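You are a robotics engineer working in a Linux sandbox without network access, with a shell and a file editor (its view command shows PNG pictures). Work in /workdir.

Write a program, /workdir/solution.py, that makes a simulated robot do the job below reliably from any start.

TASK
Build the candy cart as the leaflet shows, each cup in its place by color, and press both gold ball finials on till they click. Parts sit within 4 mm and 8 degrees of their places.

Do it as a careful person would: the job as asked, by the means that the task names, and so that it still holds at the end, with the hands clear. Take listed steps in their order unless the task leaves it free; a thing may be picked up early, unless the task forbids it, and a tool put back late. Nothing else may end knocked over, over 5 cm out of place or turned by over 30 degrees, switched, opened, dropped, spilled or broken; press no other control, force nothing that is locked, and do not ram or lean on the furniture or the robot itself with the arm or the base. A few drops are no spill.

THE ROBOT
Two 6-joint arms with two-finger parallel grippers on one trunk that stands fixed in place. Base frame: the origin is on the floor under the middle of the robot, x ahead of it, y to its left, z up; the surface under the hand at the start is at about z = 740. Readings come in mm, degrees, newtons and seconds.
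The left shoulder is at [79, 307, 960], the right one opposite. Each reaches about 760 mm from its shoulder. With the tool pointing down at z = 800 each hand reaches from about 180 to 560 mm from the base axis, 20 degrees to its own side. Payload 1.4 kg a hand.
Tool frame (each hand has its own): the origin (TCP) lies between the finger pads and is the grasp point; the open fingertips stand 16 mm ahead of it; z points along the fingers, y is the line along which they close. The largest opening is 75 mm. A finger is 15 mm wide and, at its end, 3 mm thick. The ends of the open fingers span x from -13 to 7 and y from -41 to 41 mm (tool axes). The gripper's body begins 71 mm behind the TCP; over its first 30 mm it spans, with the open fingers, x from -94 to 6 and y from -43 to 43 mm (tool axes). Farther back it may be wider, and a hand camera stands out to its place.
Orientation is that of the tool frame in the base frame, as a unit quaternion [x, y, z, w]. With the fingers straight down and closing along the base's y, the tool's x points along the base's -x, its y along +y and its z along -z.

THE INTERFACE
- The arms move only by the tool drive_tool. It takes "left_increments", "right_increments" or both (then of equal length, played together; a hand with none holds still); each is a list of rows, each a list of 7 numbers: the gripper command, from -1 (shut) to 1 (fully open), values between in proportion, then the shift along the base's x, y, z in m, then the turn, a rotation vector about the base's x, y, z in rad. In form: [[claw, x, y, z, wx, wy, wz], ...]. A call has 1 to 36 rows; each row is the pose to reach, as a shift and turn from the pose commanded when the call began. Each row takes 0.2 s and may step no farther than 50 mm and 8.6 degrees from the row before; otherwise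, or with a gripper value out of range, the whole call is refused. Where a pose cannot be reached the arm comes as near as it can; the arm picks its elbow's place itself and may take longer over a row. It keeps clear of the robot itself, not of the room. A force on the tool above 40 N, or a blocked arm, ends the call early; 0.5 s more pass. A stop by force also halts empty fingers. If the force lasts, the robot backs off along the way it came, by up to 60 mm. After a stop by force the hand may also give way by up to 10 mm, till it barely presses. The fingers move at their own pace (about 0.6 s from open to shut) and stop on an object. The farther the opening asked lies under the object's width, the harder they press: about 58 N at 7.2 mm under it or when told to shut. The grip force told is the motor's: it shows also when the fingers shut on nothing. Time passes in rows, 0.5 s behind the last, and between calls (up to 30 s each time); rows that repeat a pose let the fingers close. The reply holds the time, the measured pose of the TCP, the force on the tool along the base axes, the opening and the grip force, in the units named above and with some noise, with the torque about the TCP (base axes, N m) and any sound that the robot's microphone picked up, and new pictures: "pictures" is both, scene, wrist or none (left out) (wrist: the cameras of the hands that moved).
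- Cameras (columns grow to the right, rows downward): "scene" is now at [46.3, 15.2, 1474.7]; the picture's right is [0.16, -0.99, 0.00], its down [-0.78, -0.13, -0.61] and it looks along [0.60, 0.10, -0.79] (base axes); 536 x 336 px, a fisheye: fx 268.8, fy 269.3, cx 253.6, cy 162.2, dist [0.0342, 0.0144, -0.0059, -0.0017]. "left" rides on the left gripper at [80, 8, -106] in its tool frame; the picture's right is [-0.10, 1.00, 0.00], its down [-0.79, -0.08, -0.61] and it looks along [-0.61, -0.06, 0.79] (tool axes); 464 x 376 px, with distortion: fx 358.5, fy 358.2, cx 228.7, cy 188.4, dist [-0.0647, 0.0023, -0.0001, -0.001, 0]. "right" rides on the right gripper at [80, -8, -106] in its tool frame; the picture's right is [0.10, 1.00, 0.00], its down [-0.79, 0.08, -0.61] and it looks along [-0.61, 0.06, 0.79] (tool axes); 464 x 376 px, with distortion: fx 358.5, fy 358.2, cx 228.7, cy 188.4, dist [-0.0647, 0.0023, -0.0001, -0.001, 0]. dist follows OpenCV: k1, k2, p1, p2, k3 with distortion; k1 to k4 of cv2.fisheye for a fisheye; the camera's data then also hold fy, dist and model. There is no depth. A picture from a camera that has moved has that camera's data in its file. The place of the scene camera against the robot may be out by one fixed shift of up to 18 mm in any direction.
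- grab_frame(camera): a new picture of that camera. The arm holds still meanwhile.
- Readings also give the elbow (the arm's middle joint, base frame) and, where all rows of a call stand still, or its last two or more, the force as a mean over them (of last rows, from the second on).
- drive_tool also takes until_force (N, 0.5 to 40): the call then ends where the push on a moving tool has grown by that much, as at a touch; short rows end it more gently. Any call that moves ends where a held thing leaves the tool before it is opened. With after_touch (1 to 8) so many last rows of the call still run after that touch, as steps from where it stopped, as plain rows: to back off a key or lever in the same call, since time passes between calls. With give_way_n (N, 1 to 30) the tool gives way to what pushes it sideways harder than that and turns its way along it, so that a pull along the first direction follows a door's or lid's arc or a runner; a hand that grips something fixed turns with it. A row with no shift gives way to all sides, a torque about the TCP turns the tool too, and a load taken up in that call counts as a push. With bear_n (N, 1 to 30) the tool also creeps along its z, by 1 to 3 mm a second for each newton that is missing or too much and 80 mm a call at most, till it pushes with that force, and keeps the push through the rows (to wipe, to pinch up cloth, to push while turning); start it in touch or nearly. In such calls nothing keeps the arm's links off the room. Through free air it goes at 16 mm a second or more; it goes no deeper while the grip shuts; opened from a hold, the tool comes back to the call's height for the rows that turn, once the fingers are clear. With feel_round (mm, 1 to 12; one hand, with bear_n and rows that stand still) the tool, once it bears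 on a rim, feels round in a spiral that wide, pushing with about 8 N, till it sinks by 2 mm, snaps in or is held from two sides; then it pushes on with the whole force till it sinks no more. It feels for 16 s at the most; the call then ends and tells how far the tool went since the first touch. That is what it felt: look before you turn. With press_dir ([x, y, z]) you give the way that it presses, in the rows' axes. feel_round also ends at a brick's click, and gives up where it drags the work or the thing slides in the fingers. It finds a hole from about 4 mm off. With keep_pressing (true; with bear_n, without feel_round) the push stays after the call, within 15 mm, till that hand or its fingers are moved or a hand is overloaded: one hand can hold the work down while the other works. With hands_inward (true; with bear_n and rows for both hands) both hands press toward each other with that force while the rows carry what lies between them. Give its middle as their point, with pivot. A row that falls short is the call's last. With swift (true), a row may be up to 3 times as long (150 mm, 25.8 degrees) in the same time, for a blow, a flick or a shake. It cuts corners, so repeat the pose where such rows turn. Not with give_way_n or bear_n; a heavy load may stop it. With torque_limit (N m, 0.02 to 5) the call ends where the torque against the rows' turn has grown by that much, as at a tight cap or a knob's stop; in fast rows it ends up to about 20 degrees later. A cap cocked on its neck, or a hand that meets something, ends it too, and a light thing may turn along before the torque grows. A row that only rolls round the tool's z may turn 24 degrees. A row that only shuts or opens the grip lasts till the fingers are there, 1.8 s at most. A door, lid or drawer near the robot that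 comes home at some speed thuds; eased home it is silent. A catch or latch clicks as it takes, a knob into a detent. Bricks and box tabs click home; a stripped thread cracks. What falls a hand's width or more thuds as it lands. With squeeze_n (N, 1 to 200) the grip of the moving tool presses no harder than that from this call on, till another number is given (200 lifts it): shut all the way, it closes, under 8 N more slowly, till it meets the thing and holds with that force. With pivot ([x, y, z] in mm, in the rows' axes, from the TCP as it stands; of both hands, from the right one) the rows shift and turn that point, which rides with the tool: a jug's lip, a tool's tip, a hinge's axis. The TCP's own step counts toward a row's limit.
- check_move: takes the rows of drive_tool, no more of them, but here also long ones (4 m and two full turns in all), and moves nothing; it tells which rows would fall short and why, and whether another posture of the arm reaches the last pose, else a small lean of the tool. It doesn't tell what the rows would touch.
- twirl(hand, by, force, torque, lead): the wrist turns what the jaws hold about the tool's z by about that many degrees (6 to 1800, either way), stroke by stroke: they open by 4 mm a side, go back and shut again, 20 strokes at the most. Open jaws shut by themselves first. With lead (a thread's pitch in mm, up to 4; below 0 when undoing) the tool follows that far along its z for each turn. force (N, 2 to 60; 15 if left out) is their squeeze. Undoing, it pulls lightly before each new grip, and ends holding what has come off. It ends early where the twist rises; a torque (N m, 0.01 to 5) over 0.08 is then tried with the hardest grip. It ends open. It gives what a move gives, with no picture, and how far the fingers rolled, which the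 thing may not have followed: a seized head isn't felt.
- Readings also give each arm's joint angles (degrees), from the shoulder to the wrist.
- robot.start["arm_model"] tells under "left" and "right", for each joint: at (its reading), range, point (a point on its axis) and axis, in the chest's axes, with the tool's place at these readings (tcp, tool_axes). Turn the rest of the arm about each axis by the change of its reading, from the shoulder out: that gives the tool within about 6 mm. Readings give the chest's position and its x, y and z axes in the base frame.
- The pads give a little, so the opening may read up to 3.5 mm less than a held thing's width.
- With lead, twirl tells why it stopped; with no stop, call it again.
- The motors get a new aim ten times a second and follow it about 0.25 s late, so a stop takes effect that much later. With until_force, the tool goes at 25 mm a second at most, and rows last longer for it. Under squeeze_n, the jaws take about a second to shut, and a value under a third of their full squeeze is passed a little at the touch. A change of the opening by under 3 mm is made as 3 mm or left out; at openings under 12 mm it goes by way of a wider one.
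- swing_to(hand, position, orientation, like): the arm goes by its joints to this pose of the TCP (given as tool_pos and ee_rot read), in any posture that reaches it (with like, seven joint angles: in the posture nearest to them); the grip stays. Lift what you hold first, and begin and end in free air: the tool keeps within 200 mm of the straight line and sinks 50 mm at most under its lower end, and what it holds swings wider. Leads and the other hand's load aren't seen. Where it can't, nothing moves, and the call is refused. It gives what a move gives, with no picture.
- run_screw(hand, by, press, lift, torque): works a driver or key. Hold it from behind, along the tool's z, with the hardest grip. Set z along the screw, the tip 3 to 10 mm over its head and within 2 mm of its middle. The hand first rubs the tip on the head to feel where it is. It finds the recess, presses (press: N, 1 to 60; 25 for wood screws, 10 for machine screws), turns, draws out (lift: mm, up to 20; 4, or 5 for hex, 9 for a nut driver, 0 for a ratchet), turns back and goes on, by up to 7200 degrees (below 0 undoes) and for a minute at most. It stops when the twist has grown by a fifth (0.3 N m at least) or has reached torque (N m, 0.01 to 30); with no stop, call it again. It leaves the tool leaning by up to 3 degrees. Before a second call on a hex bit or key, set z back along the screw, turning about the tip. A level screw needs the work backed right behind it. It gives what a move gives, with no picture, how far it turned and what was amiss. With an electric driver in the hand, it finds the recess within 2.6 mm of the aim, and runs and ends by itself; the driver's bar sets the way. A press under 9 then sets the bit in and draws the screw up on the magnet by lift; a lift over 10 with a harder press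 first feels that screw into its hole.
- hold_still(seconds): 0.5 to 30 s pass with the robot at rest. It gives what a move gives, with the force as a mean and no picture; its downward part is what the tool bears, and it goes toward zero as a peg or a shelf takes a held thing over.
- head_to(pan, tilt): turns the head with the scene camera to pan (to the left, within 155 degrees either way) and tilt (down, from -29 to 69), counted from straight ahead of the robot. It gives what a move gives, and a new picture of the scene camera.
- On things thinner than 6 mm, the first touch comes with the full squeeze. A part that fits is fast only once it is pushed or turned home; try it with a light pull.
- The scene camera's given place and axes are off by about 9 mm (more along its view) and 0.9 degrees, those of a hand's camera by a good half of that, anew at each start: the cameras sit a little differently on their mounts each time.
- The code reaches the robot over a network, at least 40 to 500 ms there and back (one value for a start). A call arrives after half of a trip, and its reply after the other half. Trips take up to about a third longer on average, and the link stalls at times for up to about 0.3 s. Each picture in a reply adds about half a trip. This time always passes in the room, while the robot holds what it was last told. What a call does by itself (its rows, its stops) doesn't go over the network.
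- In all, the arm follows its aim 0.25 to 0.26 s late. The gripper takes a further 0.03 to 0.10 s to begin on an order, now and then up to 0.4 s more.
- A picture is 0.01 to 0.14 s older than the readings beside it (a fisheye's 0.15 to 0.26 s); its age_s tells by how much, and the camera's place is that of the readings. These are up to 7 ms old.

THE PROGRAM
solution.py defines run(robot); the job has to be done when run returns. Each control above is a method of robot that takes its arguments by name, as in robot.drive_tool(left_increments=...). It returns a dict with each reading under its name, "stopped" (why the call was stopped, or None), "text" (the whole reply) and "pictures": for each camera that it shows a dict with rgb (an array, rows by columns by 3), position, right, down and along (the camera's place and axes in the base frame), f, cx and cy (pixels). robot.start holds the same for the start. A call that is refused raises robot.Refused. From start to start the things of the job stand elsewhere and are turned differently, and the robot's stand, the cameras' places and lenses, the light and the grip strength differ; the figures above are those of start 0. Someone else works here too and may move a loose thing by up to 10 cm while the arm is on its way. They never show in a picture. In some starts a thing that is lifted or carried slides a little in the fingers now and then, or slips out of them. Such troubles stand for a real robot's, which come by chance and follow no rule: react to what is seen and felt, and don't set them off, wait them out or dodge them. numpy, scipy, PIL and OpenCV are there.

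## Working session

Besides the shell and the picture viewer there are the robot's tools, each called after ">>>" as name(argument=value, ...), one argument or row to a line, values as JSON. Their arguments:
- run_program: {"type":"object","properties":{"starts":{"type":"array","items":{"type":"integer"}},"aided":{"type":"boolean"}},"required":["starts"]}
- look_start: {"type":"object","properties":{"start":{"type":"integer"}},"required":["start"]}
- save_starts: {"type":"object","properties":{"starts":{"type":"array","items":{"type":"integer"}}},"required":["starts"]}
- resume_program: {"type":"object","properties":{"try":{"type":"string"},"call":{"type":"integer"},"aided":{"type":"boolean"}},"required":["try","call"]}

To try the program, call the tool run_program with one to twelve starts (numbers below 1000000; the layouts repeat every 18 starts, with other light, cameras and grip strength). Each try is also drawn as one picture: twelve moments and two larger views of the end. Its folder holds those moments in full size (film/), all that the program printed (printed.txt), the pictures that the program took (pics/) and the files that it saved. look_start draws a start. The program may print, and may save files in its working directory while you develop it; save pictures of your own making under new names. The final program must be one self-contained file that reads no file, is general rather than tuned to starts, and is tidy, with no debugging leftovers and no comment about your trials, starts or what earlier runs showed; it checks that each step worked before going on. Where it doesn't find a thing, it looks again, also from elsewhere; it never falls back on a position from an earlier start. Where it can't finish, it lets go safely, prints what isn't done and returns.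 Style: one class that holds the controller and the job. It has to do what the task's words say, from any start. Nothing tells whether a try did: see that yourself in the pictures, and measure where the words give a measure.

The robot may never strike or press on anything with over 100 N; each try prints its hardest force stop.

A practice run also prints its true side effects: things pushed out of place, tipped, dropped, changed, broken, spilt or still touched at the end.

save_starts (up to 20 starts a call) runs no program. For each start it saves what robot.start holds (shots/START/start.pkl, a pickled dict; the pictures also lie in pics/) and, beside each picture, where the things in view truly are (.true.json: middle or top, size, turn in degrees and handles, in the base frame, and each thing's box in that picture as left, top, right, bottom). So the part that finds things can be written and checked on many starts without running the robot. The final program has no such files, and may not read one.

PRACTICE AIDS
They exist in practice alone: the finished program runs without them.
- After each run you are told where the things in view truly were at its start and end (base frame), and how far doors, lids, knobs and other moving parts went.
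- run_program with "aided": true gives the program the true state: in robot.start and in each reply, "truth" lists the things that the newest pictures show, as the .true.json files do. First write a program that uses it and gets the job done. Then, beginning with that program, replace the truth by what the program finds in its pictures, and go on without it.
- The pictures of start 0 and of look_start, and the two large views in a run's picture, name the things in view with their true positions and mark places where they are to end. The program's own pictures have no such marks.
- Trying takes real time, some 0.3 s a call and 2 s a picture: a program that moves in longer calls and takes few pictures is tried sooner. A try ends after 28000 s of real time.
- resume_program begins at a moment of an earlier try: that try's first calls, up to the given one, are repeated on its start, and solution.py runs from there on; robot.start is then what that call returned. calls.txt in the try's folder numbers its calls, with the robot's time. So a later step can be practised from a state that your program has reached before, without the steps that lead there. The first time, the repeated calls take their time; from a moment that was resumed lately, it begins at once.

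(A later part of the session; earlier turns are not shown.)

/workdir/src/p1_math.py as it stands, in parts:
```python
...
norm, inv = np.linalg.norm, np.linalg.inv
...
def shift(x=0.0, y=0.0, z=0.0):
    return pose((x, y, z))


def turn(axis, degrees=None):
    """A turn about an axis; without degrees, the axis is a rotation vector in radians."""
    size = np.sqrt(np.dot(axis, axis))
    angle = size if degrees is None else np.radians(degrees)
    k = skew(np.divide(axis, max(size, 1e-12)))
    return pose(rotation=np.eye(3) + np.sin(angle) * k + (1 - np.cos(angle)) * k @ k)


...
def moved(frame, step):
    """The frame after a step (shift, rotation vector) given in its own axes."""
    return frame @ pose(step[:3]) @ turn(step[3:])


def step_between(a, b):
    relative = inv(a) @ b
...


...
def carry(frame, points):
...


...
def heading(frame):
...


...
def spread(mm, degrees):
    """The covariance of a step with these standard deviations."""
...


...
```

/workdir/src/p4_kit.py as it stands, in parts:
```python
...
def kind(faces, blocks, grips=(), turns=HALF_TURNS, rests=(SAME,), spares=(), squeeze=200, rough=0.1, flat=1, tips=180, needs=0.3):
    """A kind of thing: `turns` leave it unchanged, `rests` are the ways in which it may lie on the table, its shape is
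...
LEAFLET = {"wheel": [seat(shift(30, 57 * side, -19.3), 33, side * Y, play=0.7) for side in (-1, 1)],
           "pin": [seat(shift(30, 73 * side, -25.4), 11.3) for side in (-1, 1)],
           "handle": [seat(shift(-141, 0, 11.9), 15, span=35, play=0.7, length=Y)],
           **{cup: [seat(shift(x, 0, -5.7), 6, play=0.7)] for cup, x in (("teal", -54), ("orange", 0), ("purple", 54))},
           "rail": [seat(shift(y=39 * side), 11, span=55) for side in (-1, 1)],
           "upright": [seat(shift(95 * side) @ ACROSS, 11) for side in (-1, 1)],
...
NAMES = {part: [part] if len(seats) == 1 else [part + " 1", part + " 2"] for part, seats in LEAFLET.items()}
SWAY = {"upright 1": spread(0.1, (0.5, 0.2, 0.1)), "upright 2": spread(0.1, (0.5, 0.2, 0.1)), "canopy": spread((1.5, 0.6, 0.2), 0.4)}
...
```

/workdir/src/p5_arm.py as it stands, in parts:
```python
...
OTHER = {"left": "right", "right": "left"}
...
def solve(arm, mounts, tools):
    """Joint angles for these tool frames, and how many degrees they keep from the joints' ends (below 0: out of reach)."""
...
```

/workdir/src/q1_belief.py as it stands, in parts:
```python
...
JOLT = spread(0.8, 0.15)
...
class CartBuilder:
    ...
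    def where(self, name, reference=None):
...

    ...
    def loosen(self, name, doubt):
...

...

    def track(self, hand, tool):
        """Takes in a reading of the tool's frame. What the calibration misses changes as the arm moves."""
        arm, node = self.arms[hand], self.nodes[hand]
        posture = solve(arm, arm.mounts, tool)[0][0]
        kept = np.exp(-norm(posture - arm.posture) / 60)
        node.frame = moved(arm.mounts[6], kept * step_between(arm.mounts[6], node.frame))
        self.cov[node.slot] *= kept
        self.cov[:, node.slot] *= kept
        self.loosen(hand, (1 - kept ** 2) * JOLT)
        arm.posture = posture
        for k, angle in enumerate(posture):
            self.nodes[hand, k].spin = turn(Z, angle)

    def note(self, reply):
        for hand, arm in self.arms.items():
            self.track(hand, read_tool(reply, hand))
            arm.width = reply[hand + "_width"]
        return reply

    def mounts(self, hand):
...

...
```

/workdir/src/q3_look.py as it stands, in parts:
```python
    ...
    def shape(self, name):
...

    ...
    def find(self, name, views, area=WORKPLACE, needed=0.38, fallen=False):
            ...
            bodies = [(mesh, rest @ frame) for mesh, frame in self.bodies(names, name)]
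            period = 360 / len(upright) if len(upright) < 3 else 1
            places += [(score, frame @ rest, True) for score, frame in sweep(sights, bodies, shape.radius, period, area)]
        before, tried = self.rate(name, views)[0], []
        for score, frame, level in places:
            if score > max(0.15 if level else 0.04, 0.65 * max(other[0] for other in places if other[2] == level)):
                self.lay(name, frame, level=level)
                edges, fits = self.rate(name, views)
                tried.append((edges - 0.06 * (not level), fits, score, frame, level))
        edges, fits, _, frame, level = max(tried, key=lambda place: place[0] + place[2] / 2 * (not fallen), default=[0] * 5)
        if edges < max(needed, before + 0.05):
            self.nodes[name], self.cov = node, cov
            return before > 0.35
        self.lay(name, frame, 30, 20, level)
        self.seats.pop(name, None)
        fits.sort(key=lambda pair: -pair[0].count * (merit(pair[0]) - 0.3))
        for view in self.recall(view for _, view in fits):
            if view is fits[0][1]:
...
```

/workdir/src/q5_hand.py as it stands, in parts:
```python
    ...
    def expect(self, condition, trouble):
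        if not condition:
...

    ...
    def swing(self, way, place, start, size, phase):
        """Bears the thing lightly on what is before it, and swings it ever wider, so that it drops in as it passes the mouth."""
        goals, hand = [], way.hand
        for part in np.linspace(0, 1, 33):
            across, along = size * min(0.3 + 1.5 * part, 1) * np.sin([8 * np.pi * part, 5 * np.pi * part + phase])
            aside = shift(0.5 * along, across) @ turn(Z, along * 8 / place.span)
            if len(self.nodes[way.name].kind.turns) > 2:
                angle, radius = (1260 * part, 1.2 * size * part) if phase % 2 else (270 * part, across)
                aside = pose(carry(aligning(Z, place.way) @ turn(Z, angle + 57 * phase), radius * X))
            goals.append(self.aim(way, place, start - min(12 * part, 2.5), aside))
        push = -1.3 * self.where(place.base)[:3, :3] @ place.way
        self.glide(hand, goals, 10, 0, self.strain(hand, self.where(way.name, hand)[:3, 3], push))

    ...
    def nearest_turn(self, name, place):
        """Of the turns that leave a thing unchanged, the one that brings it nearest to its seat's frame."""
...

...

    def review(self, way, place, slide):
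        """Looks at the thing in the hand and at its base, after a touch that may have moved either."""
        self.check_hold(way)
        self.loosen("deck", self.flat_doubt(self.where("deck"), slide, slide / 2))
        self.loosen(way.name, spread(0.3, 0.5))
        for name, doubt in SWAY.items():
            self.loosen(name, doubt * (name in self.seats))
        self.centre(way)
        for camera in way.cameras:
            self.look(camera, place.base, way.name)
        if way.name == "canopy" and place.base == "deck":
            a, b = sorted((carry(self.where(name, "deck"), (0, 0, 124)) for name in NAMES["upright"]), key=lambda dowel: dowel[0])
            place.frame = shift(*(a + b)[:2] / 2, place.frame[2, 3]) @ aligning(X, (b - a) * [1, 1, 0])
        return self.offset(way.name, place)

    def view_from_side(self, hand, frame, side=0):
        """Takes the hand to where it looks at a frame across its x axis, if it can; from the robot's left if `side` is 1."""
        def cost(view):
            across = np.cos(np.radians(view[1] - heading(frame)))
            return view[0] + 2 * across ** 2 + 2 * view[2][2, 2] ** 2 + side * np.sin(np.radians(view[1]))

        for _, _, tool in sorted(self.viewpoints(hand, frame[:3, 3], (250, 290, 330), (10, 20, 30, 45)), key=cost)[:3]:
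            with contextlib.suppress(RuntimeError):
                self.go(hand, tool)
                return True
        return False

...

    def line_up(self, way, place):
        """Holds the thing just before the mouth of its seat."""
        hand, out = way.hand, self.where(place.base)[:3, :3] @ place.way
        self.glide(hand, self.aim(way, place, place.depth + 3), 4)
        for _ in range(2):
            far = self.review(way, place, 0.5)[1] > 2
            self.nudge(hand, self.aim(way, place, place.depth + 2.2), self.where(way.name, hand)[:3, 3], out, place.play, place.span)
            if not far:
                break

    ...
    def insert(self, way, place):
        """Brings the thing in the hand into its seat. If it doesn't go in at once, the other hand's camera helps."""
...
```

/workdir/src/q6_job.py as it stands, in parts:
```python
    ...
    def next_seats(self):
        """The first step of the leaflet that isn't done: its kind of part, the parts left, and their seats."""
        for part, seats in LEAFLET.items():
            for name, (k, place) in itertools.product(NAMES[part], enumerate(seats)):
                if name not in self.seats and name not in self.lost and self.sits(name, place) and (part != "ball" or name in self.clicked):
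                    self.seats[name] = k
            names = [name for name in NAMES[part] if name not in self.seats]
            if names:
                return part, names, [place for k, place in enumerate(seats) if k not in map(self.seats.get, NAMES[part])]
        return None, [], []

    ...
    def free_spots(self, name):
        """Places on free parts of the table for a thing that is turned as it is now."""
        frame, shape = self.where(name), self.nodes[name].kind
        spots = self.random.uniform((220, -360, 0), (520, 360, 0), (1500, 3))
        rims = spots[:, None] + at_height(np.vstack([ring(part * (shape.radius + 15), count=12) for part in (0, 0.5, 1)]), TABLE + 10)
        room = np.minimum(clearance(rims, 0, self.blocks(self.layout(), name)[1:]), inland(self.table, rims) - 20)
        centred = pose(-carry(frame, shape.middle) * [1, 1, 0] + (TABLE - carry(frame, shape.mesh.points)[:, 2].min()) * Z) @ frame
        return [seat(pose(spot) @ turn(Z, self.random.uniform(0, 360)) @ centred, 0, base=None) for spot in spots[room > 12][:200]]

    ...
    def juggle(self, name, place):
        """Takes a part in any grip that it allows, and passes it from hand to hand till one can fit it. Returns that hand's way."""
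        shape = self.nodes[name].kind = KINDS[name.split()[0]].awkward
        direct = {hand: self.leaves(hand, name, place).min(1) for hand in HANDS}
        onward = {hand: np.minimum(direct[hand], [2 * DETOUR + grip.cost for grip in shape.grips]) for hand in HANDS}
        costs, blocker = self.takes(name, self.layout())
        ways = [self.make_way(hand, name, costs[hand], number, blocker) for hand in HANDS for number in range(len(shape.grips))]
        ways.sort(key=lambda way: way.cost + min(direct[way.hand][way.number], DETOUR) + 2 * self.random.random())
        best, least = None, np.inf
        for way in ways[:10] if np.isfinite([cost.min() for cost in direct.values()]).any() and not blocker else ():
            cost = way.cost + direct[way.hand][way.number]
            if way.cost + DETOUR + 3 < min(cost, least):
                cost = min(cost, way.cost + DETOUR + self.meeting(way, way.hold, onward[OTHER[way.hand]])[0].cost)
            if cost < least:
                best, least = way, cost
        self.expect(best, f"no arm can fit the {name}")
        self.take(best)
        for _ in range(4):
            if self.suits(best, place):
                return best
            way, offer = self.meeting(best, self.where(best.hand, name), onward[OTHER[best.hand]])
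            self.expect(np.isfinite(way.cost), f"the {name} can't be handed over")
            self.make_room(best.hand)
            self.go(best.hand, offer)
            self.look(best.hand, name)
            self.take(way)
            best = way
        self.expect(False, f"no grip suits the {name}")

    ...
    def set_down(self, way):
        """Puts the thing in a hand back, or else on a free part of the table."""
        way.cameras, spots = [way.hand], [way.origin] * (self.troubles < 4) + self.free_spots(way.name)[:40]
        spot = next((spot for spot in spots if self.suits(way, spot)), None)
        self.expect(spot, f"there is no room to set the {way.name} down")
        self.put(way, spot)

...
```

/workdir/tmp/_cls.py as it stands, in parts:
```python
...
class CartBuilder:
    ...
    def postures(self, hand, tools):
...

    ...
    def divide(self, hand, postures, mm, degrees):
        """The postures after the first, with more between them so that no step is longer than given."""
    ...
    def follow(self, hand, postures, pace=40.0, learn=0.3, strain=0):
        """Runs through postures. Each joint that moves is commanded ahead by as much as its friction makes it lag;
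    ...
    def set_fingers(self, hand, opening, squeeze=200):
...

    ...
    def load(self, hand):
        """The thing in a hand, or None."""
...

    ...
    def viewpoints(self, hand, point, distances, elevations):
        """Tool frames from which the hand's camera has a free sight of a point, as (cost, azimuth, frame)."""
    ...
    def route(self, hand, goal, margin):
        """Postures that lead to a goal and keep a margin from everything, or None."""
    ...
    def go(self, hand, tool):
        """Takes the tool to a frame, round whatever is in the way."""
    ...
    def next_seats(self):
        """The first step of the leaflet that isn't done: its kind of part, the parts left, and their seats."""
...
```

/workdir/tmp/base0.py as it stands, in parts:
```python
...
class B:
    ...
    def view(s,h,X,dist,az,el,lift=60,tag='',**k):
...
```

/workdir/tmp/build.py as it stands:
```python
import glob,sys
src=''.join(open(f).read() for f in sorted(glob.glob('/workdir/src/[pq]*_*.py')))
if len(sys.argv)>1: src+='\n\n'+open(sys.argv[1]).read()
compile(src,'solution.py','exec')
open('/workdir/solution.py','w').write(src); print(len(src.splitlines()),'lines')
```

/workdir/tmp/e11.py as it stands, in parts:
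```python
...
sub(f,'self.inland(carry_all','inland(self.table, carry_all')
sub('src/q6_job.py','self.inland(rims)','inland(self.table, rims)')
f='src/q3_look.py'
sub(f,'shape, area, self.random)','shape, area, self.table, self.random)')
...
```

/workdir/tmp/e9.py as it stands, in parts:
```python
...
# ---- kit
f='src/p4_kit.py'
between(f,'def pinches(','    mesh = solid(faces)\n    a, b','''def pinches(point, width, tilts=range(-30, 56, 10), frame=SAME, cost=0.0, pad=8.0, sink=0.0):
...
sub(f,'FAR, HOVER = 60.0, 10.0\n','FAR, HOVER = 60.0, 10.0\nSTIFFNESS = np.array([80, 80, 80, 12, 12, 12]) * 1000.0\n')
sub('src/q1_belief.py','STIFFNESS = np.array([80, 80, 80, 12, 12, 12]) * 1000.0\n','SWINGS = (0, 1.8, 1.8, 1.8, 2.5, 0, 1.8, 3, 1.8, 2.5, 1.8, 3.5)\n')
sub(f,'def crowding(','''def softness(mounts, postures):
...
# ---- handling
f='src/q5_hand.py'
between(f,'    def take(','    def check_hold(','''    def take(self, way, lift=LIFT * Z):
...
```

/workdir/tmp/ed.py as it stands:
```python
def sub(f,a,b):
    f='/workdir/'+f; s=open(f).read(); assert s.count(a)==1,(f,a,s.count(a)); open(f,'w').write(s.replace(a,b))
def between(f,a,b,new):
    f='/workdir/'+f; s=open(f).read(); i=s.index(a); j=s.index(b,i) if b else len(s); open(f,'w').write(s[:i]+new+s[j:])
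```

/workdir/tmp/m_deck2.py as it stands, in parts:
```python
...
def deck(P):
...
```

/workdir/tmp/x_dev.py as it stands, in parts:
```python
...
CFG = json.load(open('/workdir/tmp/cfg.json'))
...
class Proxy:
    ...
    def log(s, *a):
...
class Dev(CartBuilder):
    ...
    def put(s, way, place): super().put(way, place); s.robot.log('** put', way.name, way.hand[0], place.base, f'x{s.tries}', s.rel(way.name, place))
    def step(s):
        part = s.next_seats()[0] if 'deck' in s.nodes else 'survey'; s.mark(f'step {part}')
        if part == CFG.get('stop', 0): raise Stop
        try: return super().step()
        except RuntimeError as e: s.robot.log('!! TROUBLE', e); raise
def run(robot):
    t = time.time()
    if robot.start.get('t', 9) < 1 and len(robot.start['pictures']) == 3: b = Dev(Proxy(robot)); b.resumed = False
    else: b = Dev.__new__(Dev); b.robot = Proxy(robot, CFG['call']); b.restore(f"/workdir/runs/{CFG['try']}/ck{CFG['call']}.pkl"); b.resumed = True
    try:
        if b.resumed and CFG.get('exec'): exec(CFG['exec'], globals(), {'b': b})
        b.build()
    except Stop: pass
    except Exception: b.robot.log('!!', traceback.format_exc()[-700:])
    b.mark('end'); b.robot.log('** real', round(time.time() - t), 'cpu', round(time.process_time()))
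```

```bash
cd /workdir/tmp; cat > e13.py <<'EOF'
from ed import *
between('src/p4_kit.py','SWAY = ','ROOM = ','''SWAY = {"rail": spread(0.15, (0.8, 0.1, 0.15)), "upright": spread(0.15, (0.8, 0.1, 0.3)), "canopy": spread((1.3, 0.4, 0.2), (0.3, 0.1, 0.2))}
''')
between('src/q1_belief.py','    def track(self','    def note(self','''    def relax(self, name, frame, doubt, kept):
        """Takes a node to wander about a frame within a doubt; only the given share of its offset is kept."""
        node = self.nodes[name]
        node.frame = moved(frame, kept * step_between(frame, node.frame))
        self.cov[node.slot] *= kept
        self.cov[:, node.slot] *= kept
        self.loosen(name, (1 - kept ** 2) * doubt)

    def track(self, hand, tool):
        """Takes in a reading of the tool's frame. What the calibration misses changes as the arm moves."""
        arm = self.arms[hand]
        posture = solve(arm, arm.mounts, tool)[0][0]
        self.relax(hand, arm.mounts[6], JOLT, np.exp(-norm(posture - arm.posture) / 60))
        arm.posture = posture
        for k, angle in enumerate(posture):
            self.nodes[hand, k].spin = turn(Z, angle)

''')
sub('src/q5_hand.py','''        for name, doubt in SWAY.items():
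            self.loosen(name, doubt * (name in self.seats))
''','''        self.sway(self.seats, 0.8)
''')
sub('src/q5_hand.py','''    def review(self, way''','''    def sway(self, names, kept):
        """Takes in that the parts with tabs, and the canopy, can move only within the play of their seats."""
        for name in names:
            part = name.split()[0]
            if part in SWAY:
                place = LEAFLET[part][self.seats[name]]
                self.relax(name, place.frame @ inv(self.nearest_turn(name, place)), SWAY[part], kept)

    def review(self, way''')
sub('src/q6_job.py','''                    self.seats[name] = k
''','''                    self.seats[name] = k
                    self.sway([name], 0.3)
''')
sub('src/q5_hand.py','''            across, along = size * min(0.3 + 1.5 * part, 1) * np.sin([8 * np.pi * part, 5 * np.pi * part + phase])
            aside = shift(0.5 * along, across) @ turn(Z, along * 8 / place.span)
''','''            across, along, twist = size * min(0.3 + 1.5 * part, 1) * np.sin(np.pi * part * np.array([8, 5, 3]) + phase * np.arange(3))
            aside = shift(0.5 * along, across) @ turn(Z, 0.35 * twist)
''')
between('src/q5_hand.py','    def view_from_side','    def line_up','''    def view_from_side(self, hand, frame, side=0, steep=False):
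        """Takes the hand to where it looks at a frame across its x axis, if it can; from the robot's left if `side` is 1."""
        def cost(view):
            across = np.cos(np.radians(view[1] - heading(frame)))
            return view[0] + 2 * across ** 2 + (-3 if steep else 2) * view[2][2, 2] ** 2 + side * np.sin(np.radians(view[1]))

        for _, _, tool in sorted(self.viewpoints(hand, frame[:3, 3], (250, 290, 330), (10, 20, 30, 45)), key=cost)[:3]:
            with contextlib.suppress(RuntimeError):
                self.go(hand, tool)
                return True
        return False

    def watch(self, way, place, side):
        """Brings the free hand to where it sees the seat from the side. The canopy is best seen together with the deck."""
        hand, high = OTHER[way.hand], way.name == "canopy"
        if not self.load(hand):
            self.set_fingers(hand, 75)
            if self.view_from_side(hand, self.where(place.base) @ place.frame @ shift(z=-55 * high), side, high and side >= 0):
                way.cameras = [way.hand, hand]

''')
sub('src/q6_job.py','''        way.cameras, spots = [way.hand], [way.origin] * (self.troubles < 4) + self.free_spots(way.name)[:40]
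''','''        way.cameras, spots = [way.hand], self.free_spots(way.name)[:40]
        spots.insert(0 if self.troubles < 4 else len(spots), way.origin)
''')
sub('src/q6_job.py','''spots = self.random.uniform((220, -360, 0), (520, 360, 0), (1500, 3))''','''spots = self.random.uniform((220, -360, 0), (600, 360, 0), (1500, 3))''')
sub('src/q6_job.py','''        self.expect(best, f"no arm can fit the {name}")
''','''        if not best:
            self.lost[name] = self.where(name)
        self.expect(best, f"no arm can fit the {name}")
''')
sub('src/q3_look.py','''                tried.append((edges - 0.06 * (not level), fits, score, frame, level))
''','''                usual = level and (fallen or frame[2, :3] @ shape.rests[0][2, :3] > 0.99)
                tried.append((edges - (0 if usual else 0.06 if fallen else 0.15), fits, score, frame, level))
''')
EOF
python3 e13.py; python3 build.py x_dev.py; cat surv.py dry.py | head -120
```

```text
2240 lines
from dev import *
def slog(s): return load(f'01[67]_start{s}/..//01[67]_start{s}/')
def slog(s): return pickle.load(open(glob.glob(f'/workdir/runs/01[67]_start{s}/log.pkl')[0],'rb'))
def truth(st,log):
    T={}
    for r in [st]+log:
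        for t in r.get('truth',[]): T[(t['name'],tuple(np.round(np.array(t['centre'])/6)))]=t
    L=[]
    for t in T.values():
        if not any(u['name']==t['name'] and norm(np.subtract(u['centre'],t['centre']))<8 for u in L): L.append(t)
    G=lambda n:[t for t in L if n in t['name']]
    F=lambda t,z,dx=0,dy=0:shift(*t['centre'][:2],z)@turn(Z,t['yaw']+dy)@shift(dx)
    W={}
    w=np.mean([t['centre'] for t in G('cart wheel')],0); W['rack']=shift(w[0],w[1],758)
    W['deck']=F(G('deck')[0],806,23); W['canopy']=F(G('canopy')[0],757.3); W['stand']=F(G('chalk')[0],758); W['cradle']=F(G('cart handle')[0],740)
    for c in('teal','orange','purple'): W[c]=F(G(c+' candy')[0],740)
    for k,t in enumerate(G('axle pin')): W[f'pin {k+1}']=F(t,740) if t['centre'][2]>750 else F(t,746.4)@turn(Y,90)@shift(z=-14.5)
    for k,t in enumerate(G('finial')): W[f'ball {k+1}']=F(t,740)
    return W
class Replay:
    def __init__(s,st,log): s.start=st; s.log=log; s.k=0
    def grab_frame(s,camera): return s.log[s.k]
FLAT=lambda mm,deg:spread((mm,mm,0.1),(0.05,0.05,deg))
Q=turn(Z,-90)
RACKED={'wheel 1':('rack',shift(0,52,33)@Q),'wheel 2':('rack',shift(0,-52,33)@Q),'rail 1':('rack',shift(60)@Q),'rail 2':('rack',shift(120)@Q),'upright 1':('rack',shift(185,45)@Q),'upright 2':('rack',shift(185,-45)@Q),'board':('stand',SAME),'handle':('cradle',shift(z=21))}
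def populate(b,W,mm=8,deg=2,noise=1):
    for n,T in W.items(): b.add(n,None,moved(T,noise*np.random.randn(6)*[mm,mm,0,0,0,deg/57]*.7),FLAT(mm,deg),KINDS[n.split()[0]])
    for n,(p,T) in RACKED.items(): b.add(n,p,T,spread(.7,(1,13 if 'wheel' in n else .5,.5)),KINDS[n.split()[0]])
if __name__=='__main__':
  CL={}
  for s in map(int,sys.argv[1:]):
    st,log=slog(s); W=truth(st,log); R=Replay(st,log); b=CartBuilder(R); np.random.seed(s); populate(b,W); t=time.time(); ims=[]; views=[]
    def rep(v,n,r,search): print(f'{n}:{r.score:.2f}/{r.count}/{r.strain:.0f}/s{search:.0f}',end=' ')
    if len(sys.argv)==2: b.report=rep
    for R.k,r in enumerate(log):
        b.note(r); c=list(r['pictures'])[0]; v=b.snap(c); v.cam=c
        for n in ([c] if c in HANDS else [])+b.shown(v): b.observe(v,n)
        d=b.scenery(v); col=np.zeros(d.face.shape,int); 
        base=np.vstack([[MAT]]+[m.colours for m,_ in b.bodies(list(dict.fromkeys(d.names)),v.camera)]); owners=np.array(['mat']+d.names)[np.searchsorted(d.firsts,np.arange(len(base)),'right')]
        pat=d.patches[d.face].astype(np.float32); inner=(cv2.erode(pat,np.ones((3,3)))==cv2.dilate(pat,np.ones((3,3))))&v.valid&(d.near<1/170)
        g=v.image; green=(d.face==0)&inner&(g[...,1]>1.04*g[...,0])&(g[...,1]>1.04*g[...,2]); mat=np.median(g[green],0)
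        CL.setdefault(('mat',c=='scene',(0,0,0)),[]).append(np.r_[mat,1])
        for f in np.unique(d.patches[d.face[inner]]):
            m=inner&(pat==f)
            if f and m.sum()>6: CL.setdefault((owners[f].split()[0],c=='scene',tuple(base[f].astype(int).tolist())),[]).append(np.r_[np.median(g[m],0)/mat*MAT,d.colours[d.face[m]].mean()/base[f].mean()])
        if len(sys.argv)==2:
            print(); ims.append(overlay(v,b.bodies(b.things()+list(HANDS),v.camera),sc=1 if c!='scene' else .55))
    E={n:step_between(W[n],b.where(n))*[1,1,1,57.3,57.3,57.3] for n in W}
    N=[n for n in W if n!='leaflet']; A=np.array([W[n][:2,3] for n in N]); B=np.array([b.where(n)[:2,3] for n in N])
    a,c=A-A.mean(0),B-B.mean(0); th=np.arctan2((a[:,0]*c[:,1]-a[:,1]*c[:,0]).sum(),(a*c).sum()); e=c-a@turn(Z,np.degrees(th))[:2,:2].T
    print(s,round(time.time()-t),len(W),'gauge',(B-A).mean(0).round(1),round(np.degrees(th),2),{n:round(float(x),1) for n,x in zip(N,norm(e,axis=1)) if x>1.3},'yaw',[round(E[n][5]-np.degrees(th),1).item() for n in('deck','canopy','stand','cradle')])
    pickle.dump((b.nodes,b.cov,b.arms),open(f'w{s}.pkl','wb'))
    if ims: grid(ims,'a.png',4)
  pickle.dump(CL,open(f'cl{sys.argv[1]}.pkl','wb'))
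"""dry run on the mock with the surveyed belief, no pictures"""
import sys,pickle,os,time,numpy as np
from mock import Mock
S={}; exec(compile(open('/workdir/solution.py').read(),'/workdir/solution.py','exec'),S); globals().update(S)
D=f'/tmp/dry'; os.makedirs(D,exist_ok=True); os.chdir(D)
class Dry(Dev):
    def save(s,t): pass
    def expect(s,c,t):
        if not c and not hasattr(s,'saved'): s.saved=1; Dev.save(s,f'/tmp/trouble{K}')
        if not c and s.troubles>2: raise Stop
        super().expect(c,t)
    def look(s,c,*n): return [True]*len(n)
    def shown(s,v): return []
    latest=None
    def survey(s):
        nodes,s.cov,s.table=pickle.load(open(f'/workdir/tmp/w{K}.pkl','rb')); s.nodes=nodes
        for n,x in s.nodes.items(): x.kind=KINDS[n.split()[0]] if x.kind else None
        s.note(s.robot.r.reply())
        for h in HANDS: s.arms[h].lag=s.arms[h].lag*0; s.park(h)
    def holds(s,way): return True
    def advance(s,way,place,out): return super().advance(way,place,max(out,0))
    def press(s,way,place): s.advance(way,place,0); s.robot.log('!! soft',way.hand[0],softness(s.mounts(way.hand),s.arms[way.hand].posture)); s.clicked.add(way.name); return True
    def note(s,r):
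        for h in HANDS:
            if r[h+'_width']<1: r[h+'_width']=s.ways[h].grip.width if h in s.ways else 6
        return super().note(r)
S['Dev']=Dry; S['CFG']={}
for K in sys.argv[1:]:
    os.makedirs(f"{D}/{K}",exist_ok=True); os.chdir(f"{D}/{K}"); open("dbg.txt","w").close(); m=Mock(S,pickle.load(open(f'/workdir/shots/{K}/start.pkl','rb'))); run(m); t=open('dbg.txt').read()
    print(K,m.calls,m.rows,' '.join(l.split('put ')[1].split(' x')[0].replace(' deck','').replace(' canopy','').replace(' ','') for l in t.splitlines() if '** put' in l),[l for l in t.splitlines() if '!!' in l][:5],t[-500:] if 'Error' in t else t.splitlines()[-1],flush=True)
```

```bash
cd /workdir/tmp; cat > e14.py <<'EOF'
from ed import *
sub('tmp/x_dev.py','''    def step(s):
''','''    def go(s, hand, tool):
        name = s.load(hand)
        if name and name in s.drops:
            s.drops.remove(name); (goal,), _ = s.postures(hand, tool)
            path = next((p for p in (s.route(hand, goal, m) for m in (25, 12, 6)) if p is not None), None)
            if path is not None:
                fine = s.divide(hand, [s.arms[hand].posture] + list(path), 15, 4); k = int(len(fine) * s.dice.random() ** 1.5) + 1
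                s.follow(hand, fine[:k]); s.robot.log('!! DROP', name, f'{k}/{len(fine)}', s.where(name)[:3, 3]); s.dropped = name
                s.set_fingers(hand, s.arms[hand].width + 9); s.set_fingers(hand, 0); raise RuntimeError('dropped')
        super().go(hand, tool)
    def sway(s, names, kept): super().sway([n for n in names if n not in s.fakes], kept)
    def search(s, name):
        super().search(name); T = s.where(name); s.robot.log('!! at', name, s.nodes[name].parent, carry(T, s.nodes[name].kind.middle), 'x', T[:3, 0], 'y', T[:3, 1], 'z', T[:3, 2])
    def step(s):
        if CFG.get('drop') and s.troubles >= 5 and not s.ways:
            part, names, seats = s.next_seats(); name = s.dropped if s.dropped in names else names[0]; s.robot.log('!! GAVE UP', name)
            if part in ('upright', 'canopy') or 'deck' in s.lost or len(s.fakes) > 2: raise Stop
            s.fakes.append(name); s.lost.pop(name, None); s.seats[name] = next(k for k, p in enumerate(LEAFLET[part]) if p is seats[-1]); s.troubles = 0
        if CFG.get('drop') and 'deck' in s.nodes and s.next_seats()[0] is None and s.fakes: raise Stop
''')
sub('tmp/x_dev.py','''b = Dev(Proxy(robot)); b.resumed = False
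''','''
        b = Dev(Proxy(robot)); b.resumed = False; b.dice = np.random.default_rng(int(robot.start['pictures']['scene']['rgb'].sum())); b.fakes = []; b.dropped = None
        b.drops = [NAMES[p][b.dice.integers(len(NAMES[p]))] for p in NAMES if b.dice.random() < CFG.get('drop', {}).get(p, 0)]
''')
EOF
python3 e14.py; python3 build.py x_dev.py; echo '{}' > cfg.json; export OMP_NUM_THREADS=1; (python3 dry.py 0 > o1.txt 2>&1 &); python3 dry.py 2; cat o1.txt
```

```text
2260 lines
The cart is built.
2 263 2102 decklNone wheel1r wheel2l pin2r pin1l handlel tealr oranger purpler rail2l rail1l upright1l upright2r canopyr ball2r ball1r boardr ['[222] !! soft r [0.]', '[236] !! soft r [2.9]'] [262] ** real 46 cpu 45
```

```bash
cd /workdir/tmp; sleep 10; cat o1.txt; echo '{"drop": {"wheel":0.5,"pin":0.5,"handle":0.4,"teal":0.2,"orange":0.2,"purple":0.2,"rail":0.5,"upright":0.5,"canopy":0.5,"ball":0.6,"board":0.6}}' > cfg.json
```

```text
(no output)
```

>>> run_program(
  starts=[36,38,42,43],
)

```text
start 36: the program ran to its end; ended at 1544 s after 767 calls; force stops 0; side effects: none; picture: runs/033_start36/film.png
truly, at the start (base frame, mm): plywood cart deck middle [369.0, 17.0, 784.0], turned -103.0 degrees; pink cart wheel middle [245.0, 357.0, 791.0], turned -90.0 degrees; white scalloped rail middle [305.0, 305.0, 765.0], turned -90.0 degrees; white cart upright middle [430.0, 350.0, 817.0], turned -90.0 degrees; pink cart wheel middle [245.0, 253.0, 791.0], turned -90.0 degrees; white scalloped rail middle [365.0, 305.0, 765.0], turned -90.0 degrees; white cart upright middle [430.0, 260.0, 817.0], turned -90.0 degrees; teal candy cup middle [408.0, -195.0, 757.0], turned -49.0 degrees; orange candy cup middle [380.0, -367.0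, 757.0], turned -97.0 degrees; purple candy cup middle [329.0, -220.0, 757.0], turned 15.0 degrees; striped canopy middle [573.0, -253.0, 759.0], turned -75.0 degrees; candy chalkboard middle [235.0, -237.0, 784.0], turned -90.0 degrees; cart handle middle [225.0, 70.0, 761.0], turned 0.0 degrees; gold ball finial middle [246.0, -349.0, 751.0], turned -81.0 degrees; gold ball finial middle [269.0, -411.0, 751.0], turned -25.0 degrees; striped paper balloon middle [430.0, 675.0, 813.0], turned -90.0 degrees
truly, at the end (base frame, mm): plywood cart deck middle [368.0, 17.0, 784.0], turned -103.0 degrees; pink cart wheel middle [281.0, 36.0, 748.0], turned 107.0 degrees; gold axle pin middle [189.0, -249.0, 746.0], turned -141.0 degrees; white scalloped rail middle [305.0, 305.0, 765.0], turned -90.0 degrees; white cart upright middle [430.0, 350.0, 817.0], turned -90.0 degrees; pink cart wheel middle [245.0, 253.0, 791.0], turned -90.0 degrees; white scalloped rail middle [365.0, 305.0, 765.0], turned -90.0 degrees; white cart upright middle [430.0, 260.0, 817.0], turned -90.0 degrees; teal candy cup middle [408.0, -195.0, 757.0], turned -49.0 degrees; orange candy cup middle [380.0, -367.0, 757.0], turned -97.0 degrees; purple candy cup middle [329.0, -220.0, 757.0], turned 15.0 degrees; striped canopy middle [573.0, -253.0, 759.0], turned -75.0 degrees; candy chalkboard middle [235.0, -236.0, 784.0], turned -87.0 degrees; cart handle middle [226.0, 70.0, 761.0], turned 180.0 degrees; gold ball finial middle [246.0, -349.0, 751.0], turned -81.0 degrees; gold ball finial middle [269.0, -411.0, 751.0], turned -25.0 degrees
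dropped
no arm can fit the wheel 2
no arm can fit the wheel 2
no arm can fit the wheel 2
no arm can fit the wheel 1
no arm can fit the wheel 1
no arm can fit the wheel 1
no arm can fit the wheel 1
no arm can fit the wheel 1
no arm can fit the wheel 1
the pin 2 isn't where it was
the pin 2 isn't where it was
the pin 2 isn't where it was
the pin 2 won't go in
dropped
no arm can fit the pin 1
no arm can fit the pin 2
no arm can fit the pin 2
no arm can fit the pin 2
no arm can fit the pin 2
no arm can fit the pin 2
no arm can fit the pin 2

start 38: the program ran to its end; ended at 1922 s after 1058 calls; force stops 0; side effects: none; picture: runs/033_start38/film.png
truly, at the start (base frame, mm): plywood cart deck middle [651.0, 12.0, 784.0], turned 94.0 degrees; pink cart wheel middle [395.0, 357.0, 791.0], turned -90.0 degrees; white scalloped rail middle [455.0, 305.0, 765.0], turned -90.0 degrees; white cart upright middle [580.0, 350.0, 817.0], turned -90.0 degrees; pink cart wheel middle [395.0, 253.0, 791.0], turned -90.0 degrees; white scalloped rail middle [515.0, 305.0, 765.0], turned -90.0 degrees; white cart upright middle [580.0, 260.0, 817.0], turned -90.0 degrees; teal candy cup middle [427.0, -162.0, 757.0], turned -14.0 degrees; orange candy cup middle [514.0, -409.0, 757.0], turned -120.0 degrees; purple candy cup middle [667.0, -198.0, 757.0], turned 81.0 degrees; striped canopy middle [762.0, -320.0, 759.0], turned -176.0 degrees; candy chalkboard middle [385.0, -237.0, 784.0], turned -90.0 degrees; cart handle middle [375.0, 70.0, 761.0], turned 0.0 degrees; gold ball finial middle [437.0, -305.0, 751.0], turned 79.0 degrees; gold ball finial middle [382.0, -484.0, 751.0], turned 129.0 degrees; white balloon collar middle [430.0, 695.0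, 749.0], turned -90.0 degrees
truly, at the end (base frame, mm): plywood cart deck middle [442.0, -72.0, 784.0], turned -8.0 degrees; pink cart wheel middle [502.0, -23.0, 786.0], turned 172.0 degrees; white scalloped rail middle [460.0, -113.0, 812.0], turned 172.0 degrees; white cart upright middle [559.0, -88.0, 864.0], turned -98.0 degrees; pink cart wheel middle [487.0, -136.0, 786.0], turned 173.0 degrees; white scalloped rail middle [470.0, -36.0, 812.0], turned 172.0 degrees; white cart upright middle [371.0, -62.0, 864.0], turned -98.0 degrees; orange candy cup middle [464.0, -75.0, 817.0], turned -85.0 degrees; purple candy cup middle [518.0, -81.0, 817.0], turned 74.0 degrees; striped canopy middle [585.0, -235.0, 759.0], turned -133.0 degrees; candy chalkboard middle [389.0, -238.0, 784.0], turned -90.0 degrees; cart handle middle [325.0, -56.0, 818.0], turned -8.0 degrees; gold ball finial middle [437.0, -305.0, 751.0], turned 79.0 degrees; leaflet middle [865.0, -18.0, 873.0], turned -90.0 degrees; rainbow wheel middle [540.0, -615.0, 754.0], turned -70.0 degrees; white balloon collar middle [430.0, 695.0, 749.0], turned -90.0 degrees
dropped
the left arm can't reach
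the pin 1 is nowhere to be seen
the pin 1 is nowhere to be seen
the pin 1 is nowhere to be seen
the pin 1 is nowhere to be seen
the left arm has no free way
the left arm can't reach
dropped
the fingers missed the canopy
the fingers missed the canopy
the fingers missed the canopy
the fingers missed the canopy

start 42: the program ran to its end; ended at 2310 s after 1074 calls; force stops 0; side effects: cart bar on the floor; picture: runs/033_start42/film.png
truly, at the start (base frame, mm): plywood cart deck middle [527.0, 103.0, 784.0], turned 112.0 degrees; pink cart wheel middle [345.0, 407.0, 791.0], turned -90.0 degrees; white scalloped rail middle [405.0, 355.0, 765.0], turned -90.0 degrees; white cart upright middle [530.0, 400.0, 817.0], turned -90.0 degrees; pink cart wheel middle [345.0, 303.0, 791.0], turned -90.0 degrees; white scalloped rail middle [465.0, 355.0, 765.0], turned -90.0 degrees; white cart upright middle [530.0, 310.0, 817.0], turned -90.0 degrees; teal candy cup middle [460.0, -206.0, 757.0], turned -98.0 degrees; orange candy cup middle [319.0, -354.0, 757.0], turned 97.0 degrees; purple candy cup middle [416.0, -131.0, 757.0], turned -53.0 degrees; striped canopy middle [722.0, -284.0, 759.0], turned -32.0 degrees; candy chalkboard middle [335.0, -187.0, 784.0], turned -90.0 degrees; cart handle middle [325.0, 120.0, 761.0], turned 0.0 degrees; gold ball finial middle [456.0, -262.0, 751.0], turned 10.0 degrees; gold ball finial middle [351.0, -248.0, 751.0], turned -45.0 degrees; white bearing disc middle [335.0, -645.0, 744.0], turned -90.0 degrees
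truly, at the end (base frame, mm): plywood cart deck middle [385.0, 14.0, 784.0], turned 14.0 degrees; pink cart wheel middle [422.0, 84.0, 786.0], turned 13.0 degrees; white scalloped rail middle [420.0, 61.0, 809.0], turned -169.0 degrees; white cart upright middle [499.0, 42.0, 864.0], turned 104.0 degrees; pink cart wheel middle [450.0, -29.0, 786.0], turned -166.0 degrees; white scalloped rail middle [416.0, -18.0, 812.0], turned -166.0 degrees; white cart upright middle [314.0, -3.0, 864.0], turned -76.0 degrees; teal candy cup middle [355.0, 7.0, 817.0], turned -102.0 degrees; orange candy cup middle [406.0, 19.0, 817.0], turned 139.0 degrees; purple candy cup middle [459.0, 33.0, 817.0], turned -69.0 degrees; striped canopy middle [407.0, 20.0, 920.0], turned 14.0 degrees; candy chalkboard middle [407.0, 20.0, 965.0], turned -166.0 degrees; gold ball finial middle [499.0, 42.0, 935.0], turned 56.0 degrees; gold ball finial middle [314.0, -3.0, 935.0], turned 60.0 degrees; white balloon collar middle [380.0, 745.0, 749.0], turned -90.0 degrees
dropped
dropped
the handle is nowhere to be seen
the handle is nowhere to be seen
the handle is nowhere to be seen
the handle is nowhere to be seen
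the purple isn't where it was
dropped
no arm can fit the rail 1
no arm can fit the rail 1
no arm can fit the rail 1
no arm can fit the rail 1
no arm can fit the rail 1
no arm can fit the rail 1
no arm can fit the rail 1
no arm can fit the rail 1
dropped
the right arm has no free way

start 43: the program ran to its end; ended at 1590 s after 690 calls; force stops 0; side effects: none; picture: runs/033_start43/film.png
truly, at the start (base frame, mm): plywood cart deck middle [510.0, 89.0, 784.0], turned -86.0 degrees; pink cart wheel middle [345.0, 407.0, 791.0], turned -90.0 degrees; gold axle pin middle [452.0, -128.0, 754.0], turned -169.0 degrees; white scalloped rail middle [405.0, 355.0, 765.0], turned -90.0 degrees; white cart upright middle [530.0, 400.0, 817.0], turned -90.0 degrees; pink cart wheel middle [345.0, 303.0, 791.0], turned -90.0 degrees; gold axle pin middle [482.0, -110.0, 754.0], turned 104.0 degrees; white scalloped rail middle [465.0, 355.0, 765.0], turned -90.0 degrees; white cart upright middle [530.0, 310.0, 817.0], turned -90.0 degrees; teal candy cup middle [438.0, -204.0, 757.0], turned -152.0 degrees; orange candy cup middle [473.0, -351.0, 757.0], turned -58.0 degrees; purple candy cup middle [312.0, -11.0, 757.0], turned 85.0 degrees; striped canopy middle [606.0, -246.0, 759.0], turned -80.0 degrees; candy chalkboard middle [335.0, -187.0, 784.0], turned -90.0 degrees; cart handle middle [325.0, 120.0, 761.0], turned 0.0 degrees; gold ball finial middle [290.0, -193.0, 751.0], turned -108.0 degrees
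truly, at the end (base frame, mm): plywood cart deck middle [507.0, 13.0, 784.0], turned 133.0 degrees; pink cart wheel middle [513.0, 90.0, 786.0], turned 133.0 degrees; white scalloped rail middle [520.0, 56.0, 812.0], turned 133.0 degrees; white cart upright middle [556.0, -40.0, 864.0], turned -137.0 degrees; pink cart wheel middle [429.0, 13.0, 786.0], turned 133.0 degrees; white scalloped rail middle [463.0, 3.0, 812.0], turned 133.0 degrees; white cart upright middle [427.0, 99.0, 864.0], turned -137.0 degrees; teal candy cup middle [527.0, -10.0, 817.0], turned 175.0 degrees; orange candy cup middle [491.0, 30.0, 817.0], turned -59.0 degrees; purple candy cup middle [454.0, 70.0, 817.0], turned -10.0 degrees; striped canopy middle [606.0, -246.0, 759.0], turned -80.0 degrees; candy chalkboard middle [335.0, -187.0, 784.0], turned -90.0 degrees; cart handle middle [586.0, -75.0, 818.0], turned -47.0 degrees; gold ball finial middle [290.0, -193.0, 751.0], turned -108.0 degrees; gold ball finial middle [379.0, -352.0, 751.0], turned 99.0 degrees; white bearing disc middle [335.0, -645.0, 744.0], turned -90.0 degrees
dropped
no arm can fit the pin 1
no arm can fit the pin 1
no arm can fit the pin 1
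no arm can fit the pin 1
no arm can fit the pin 1
dropped
dropped
dropped
dropped
the upright 1 is nowhere to be seen
no arm can fit the upright 1
no arm can fit the upright 1
no arm can fit the upright 1
```

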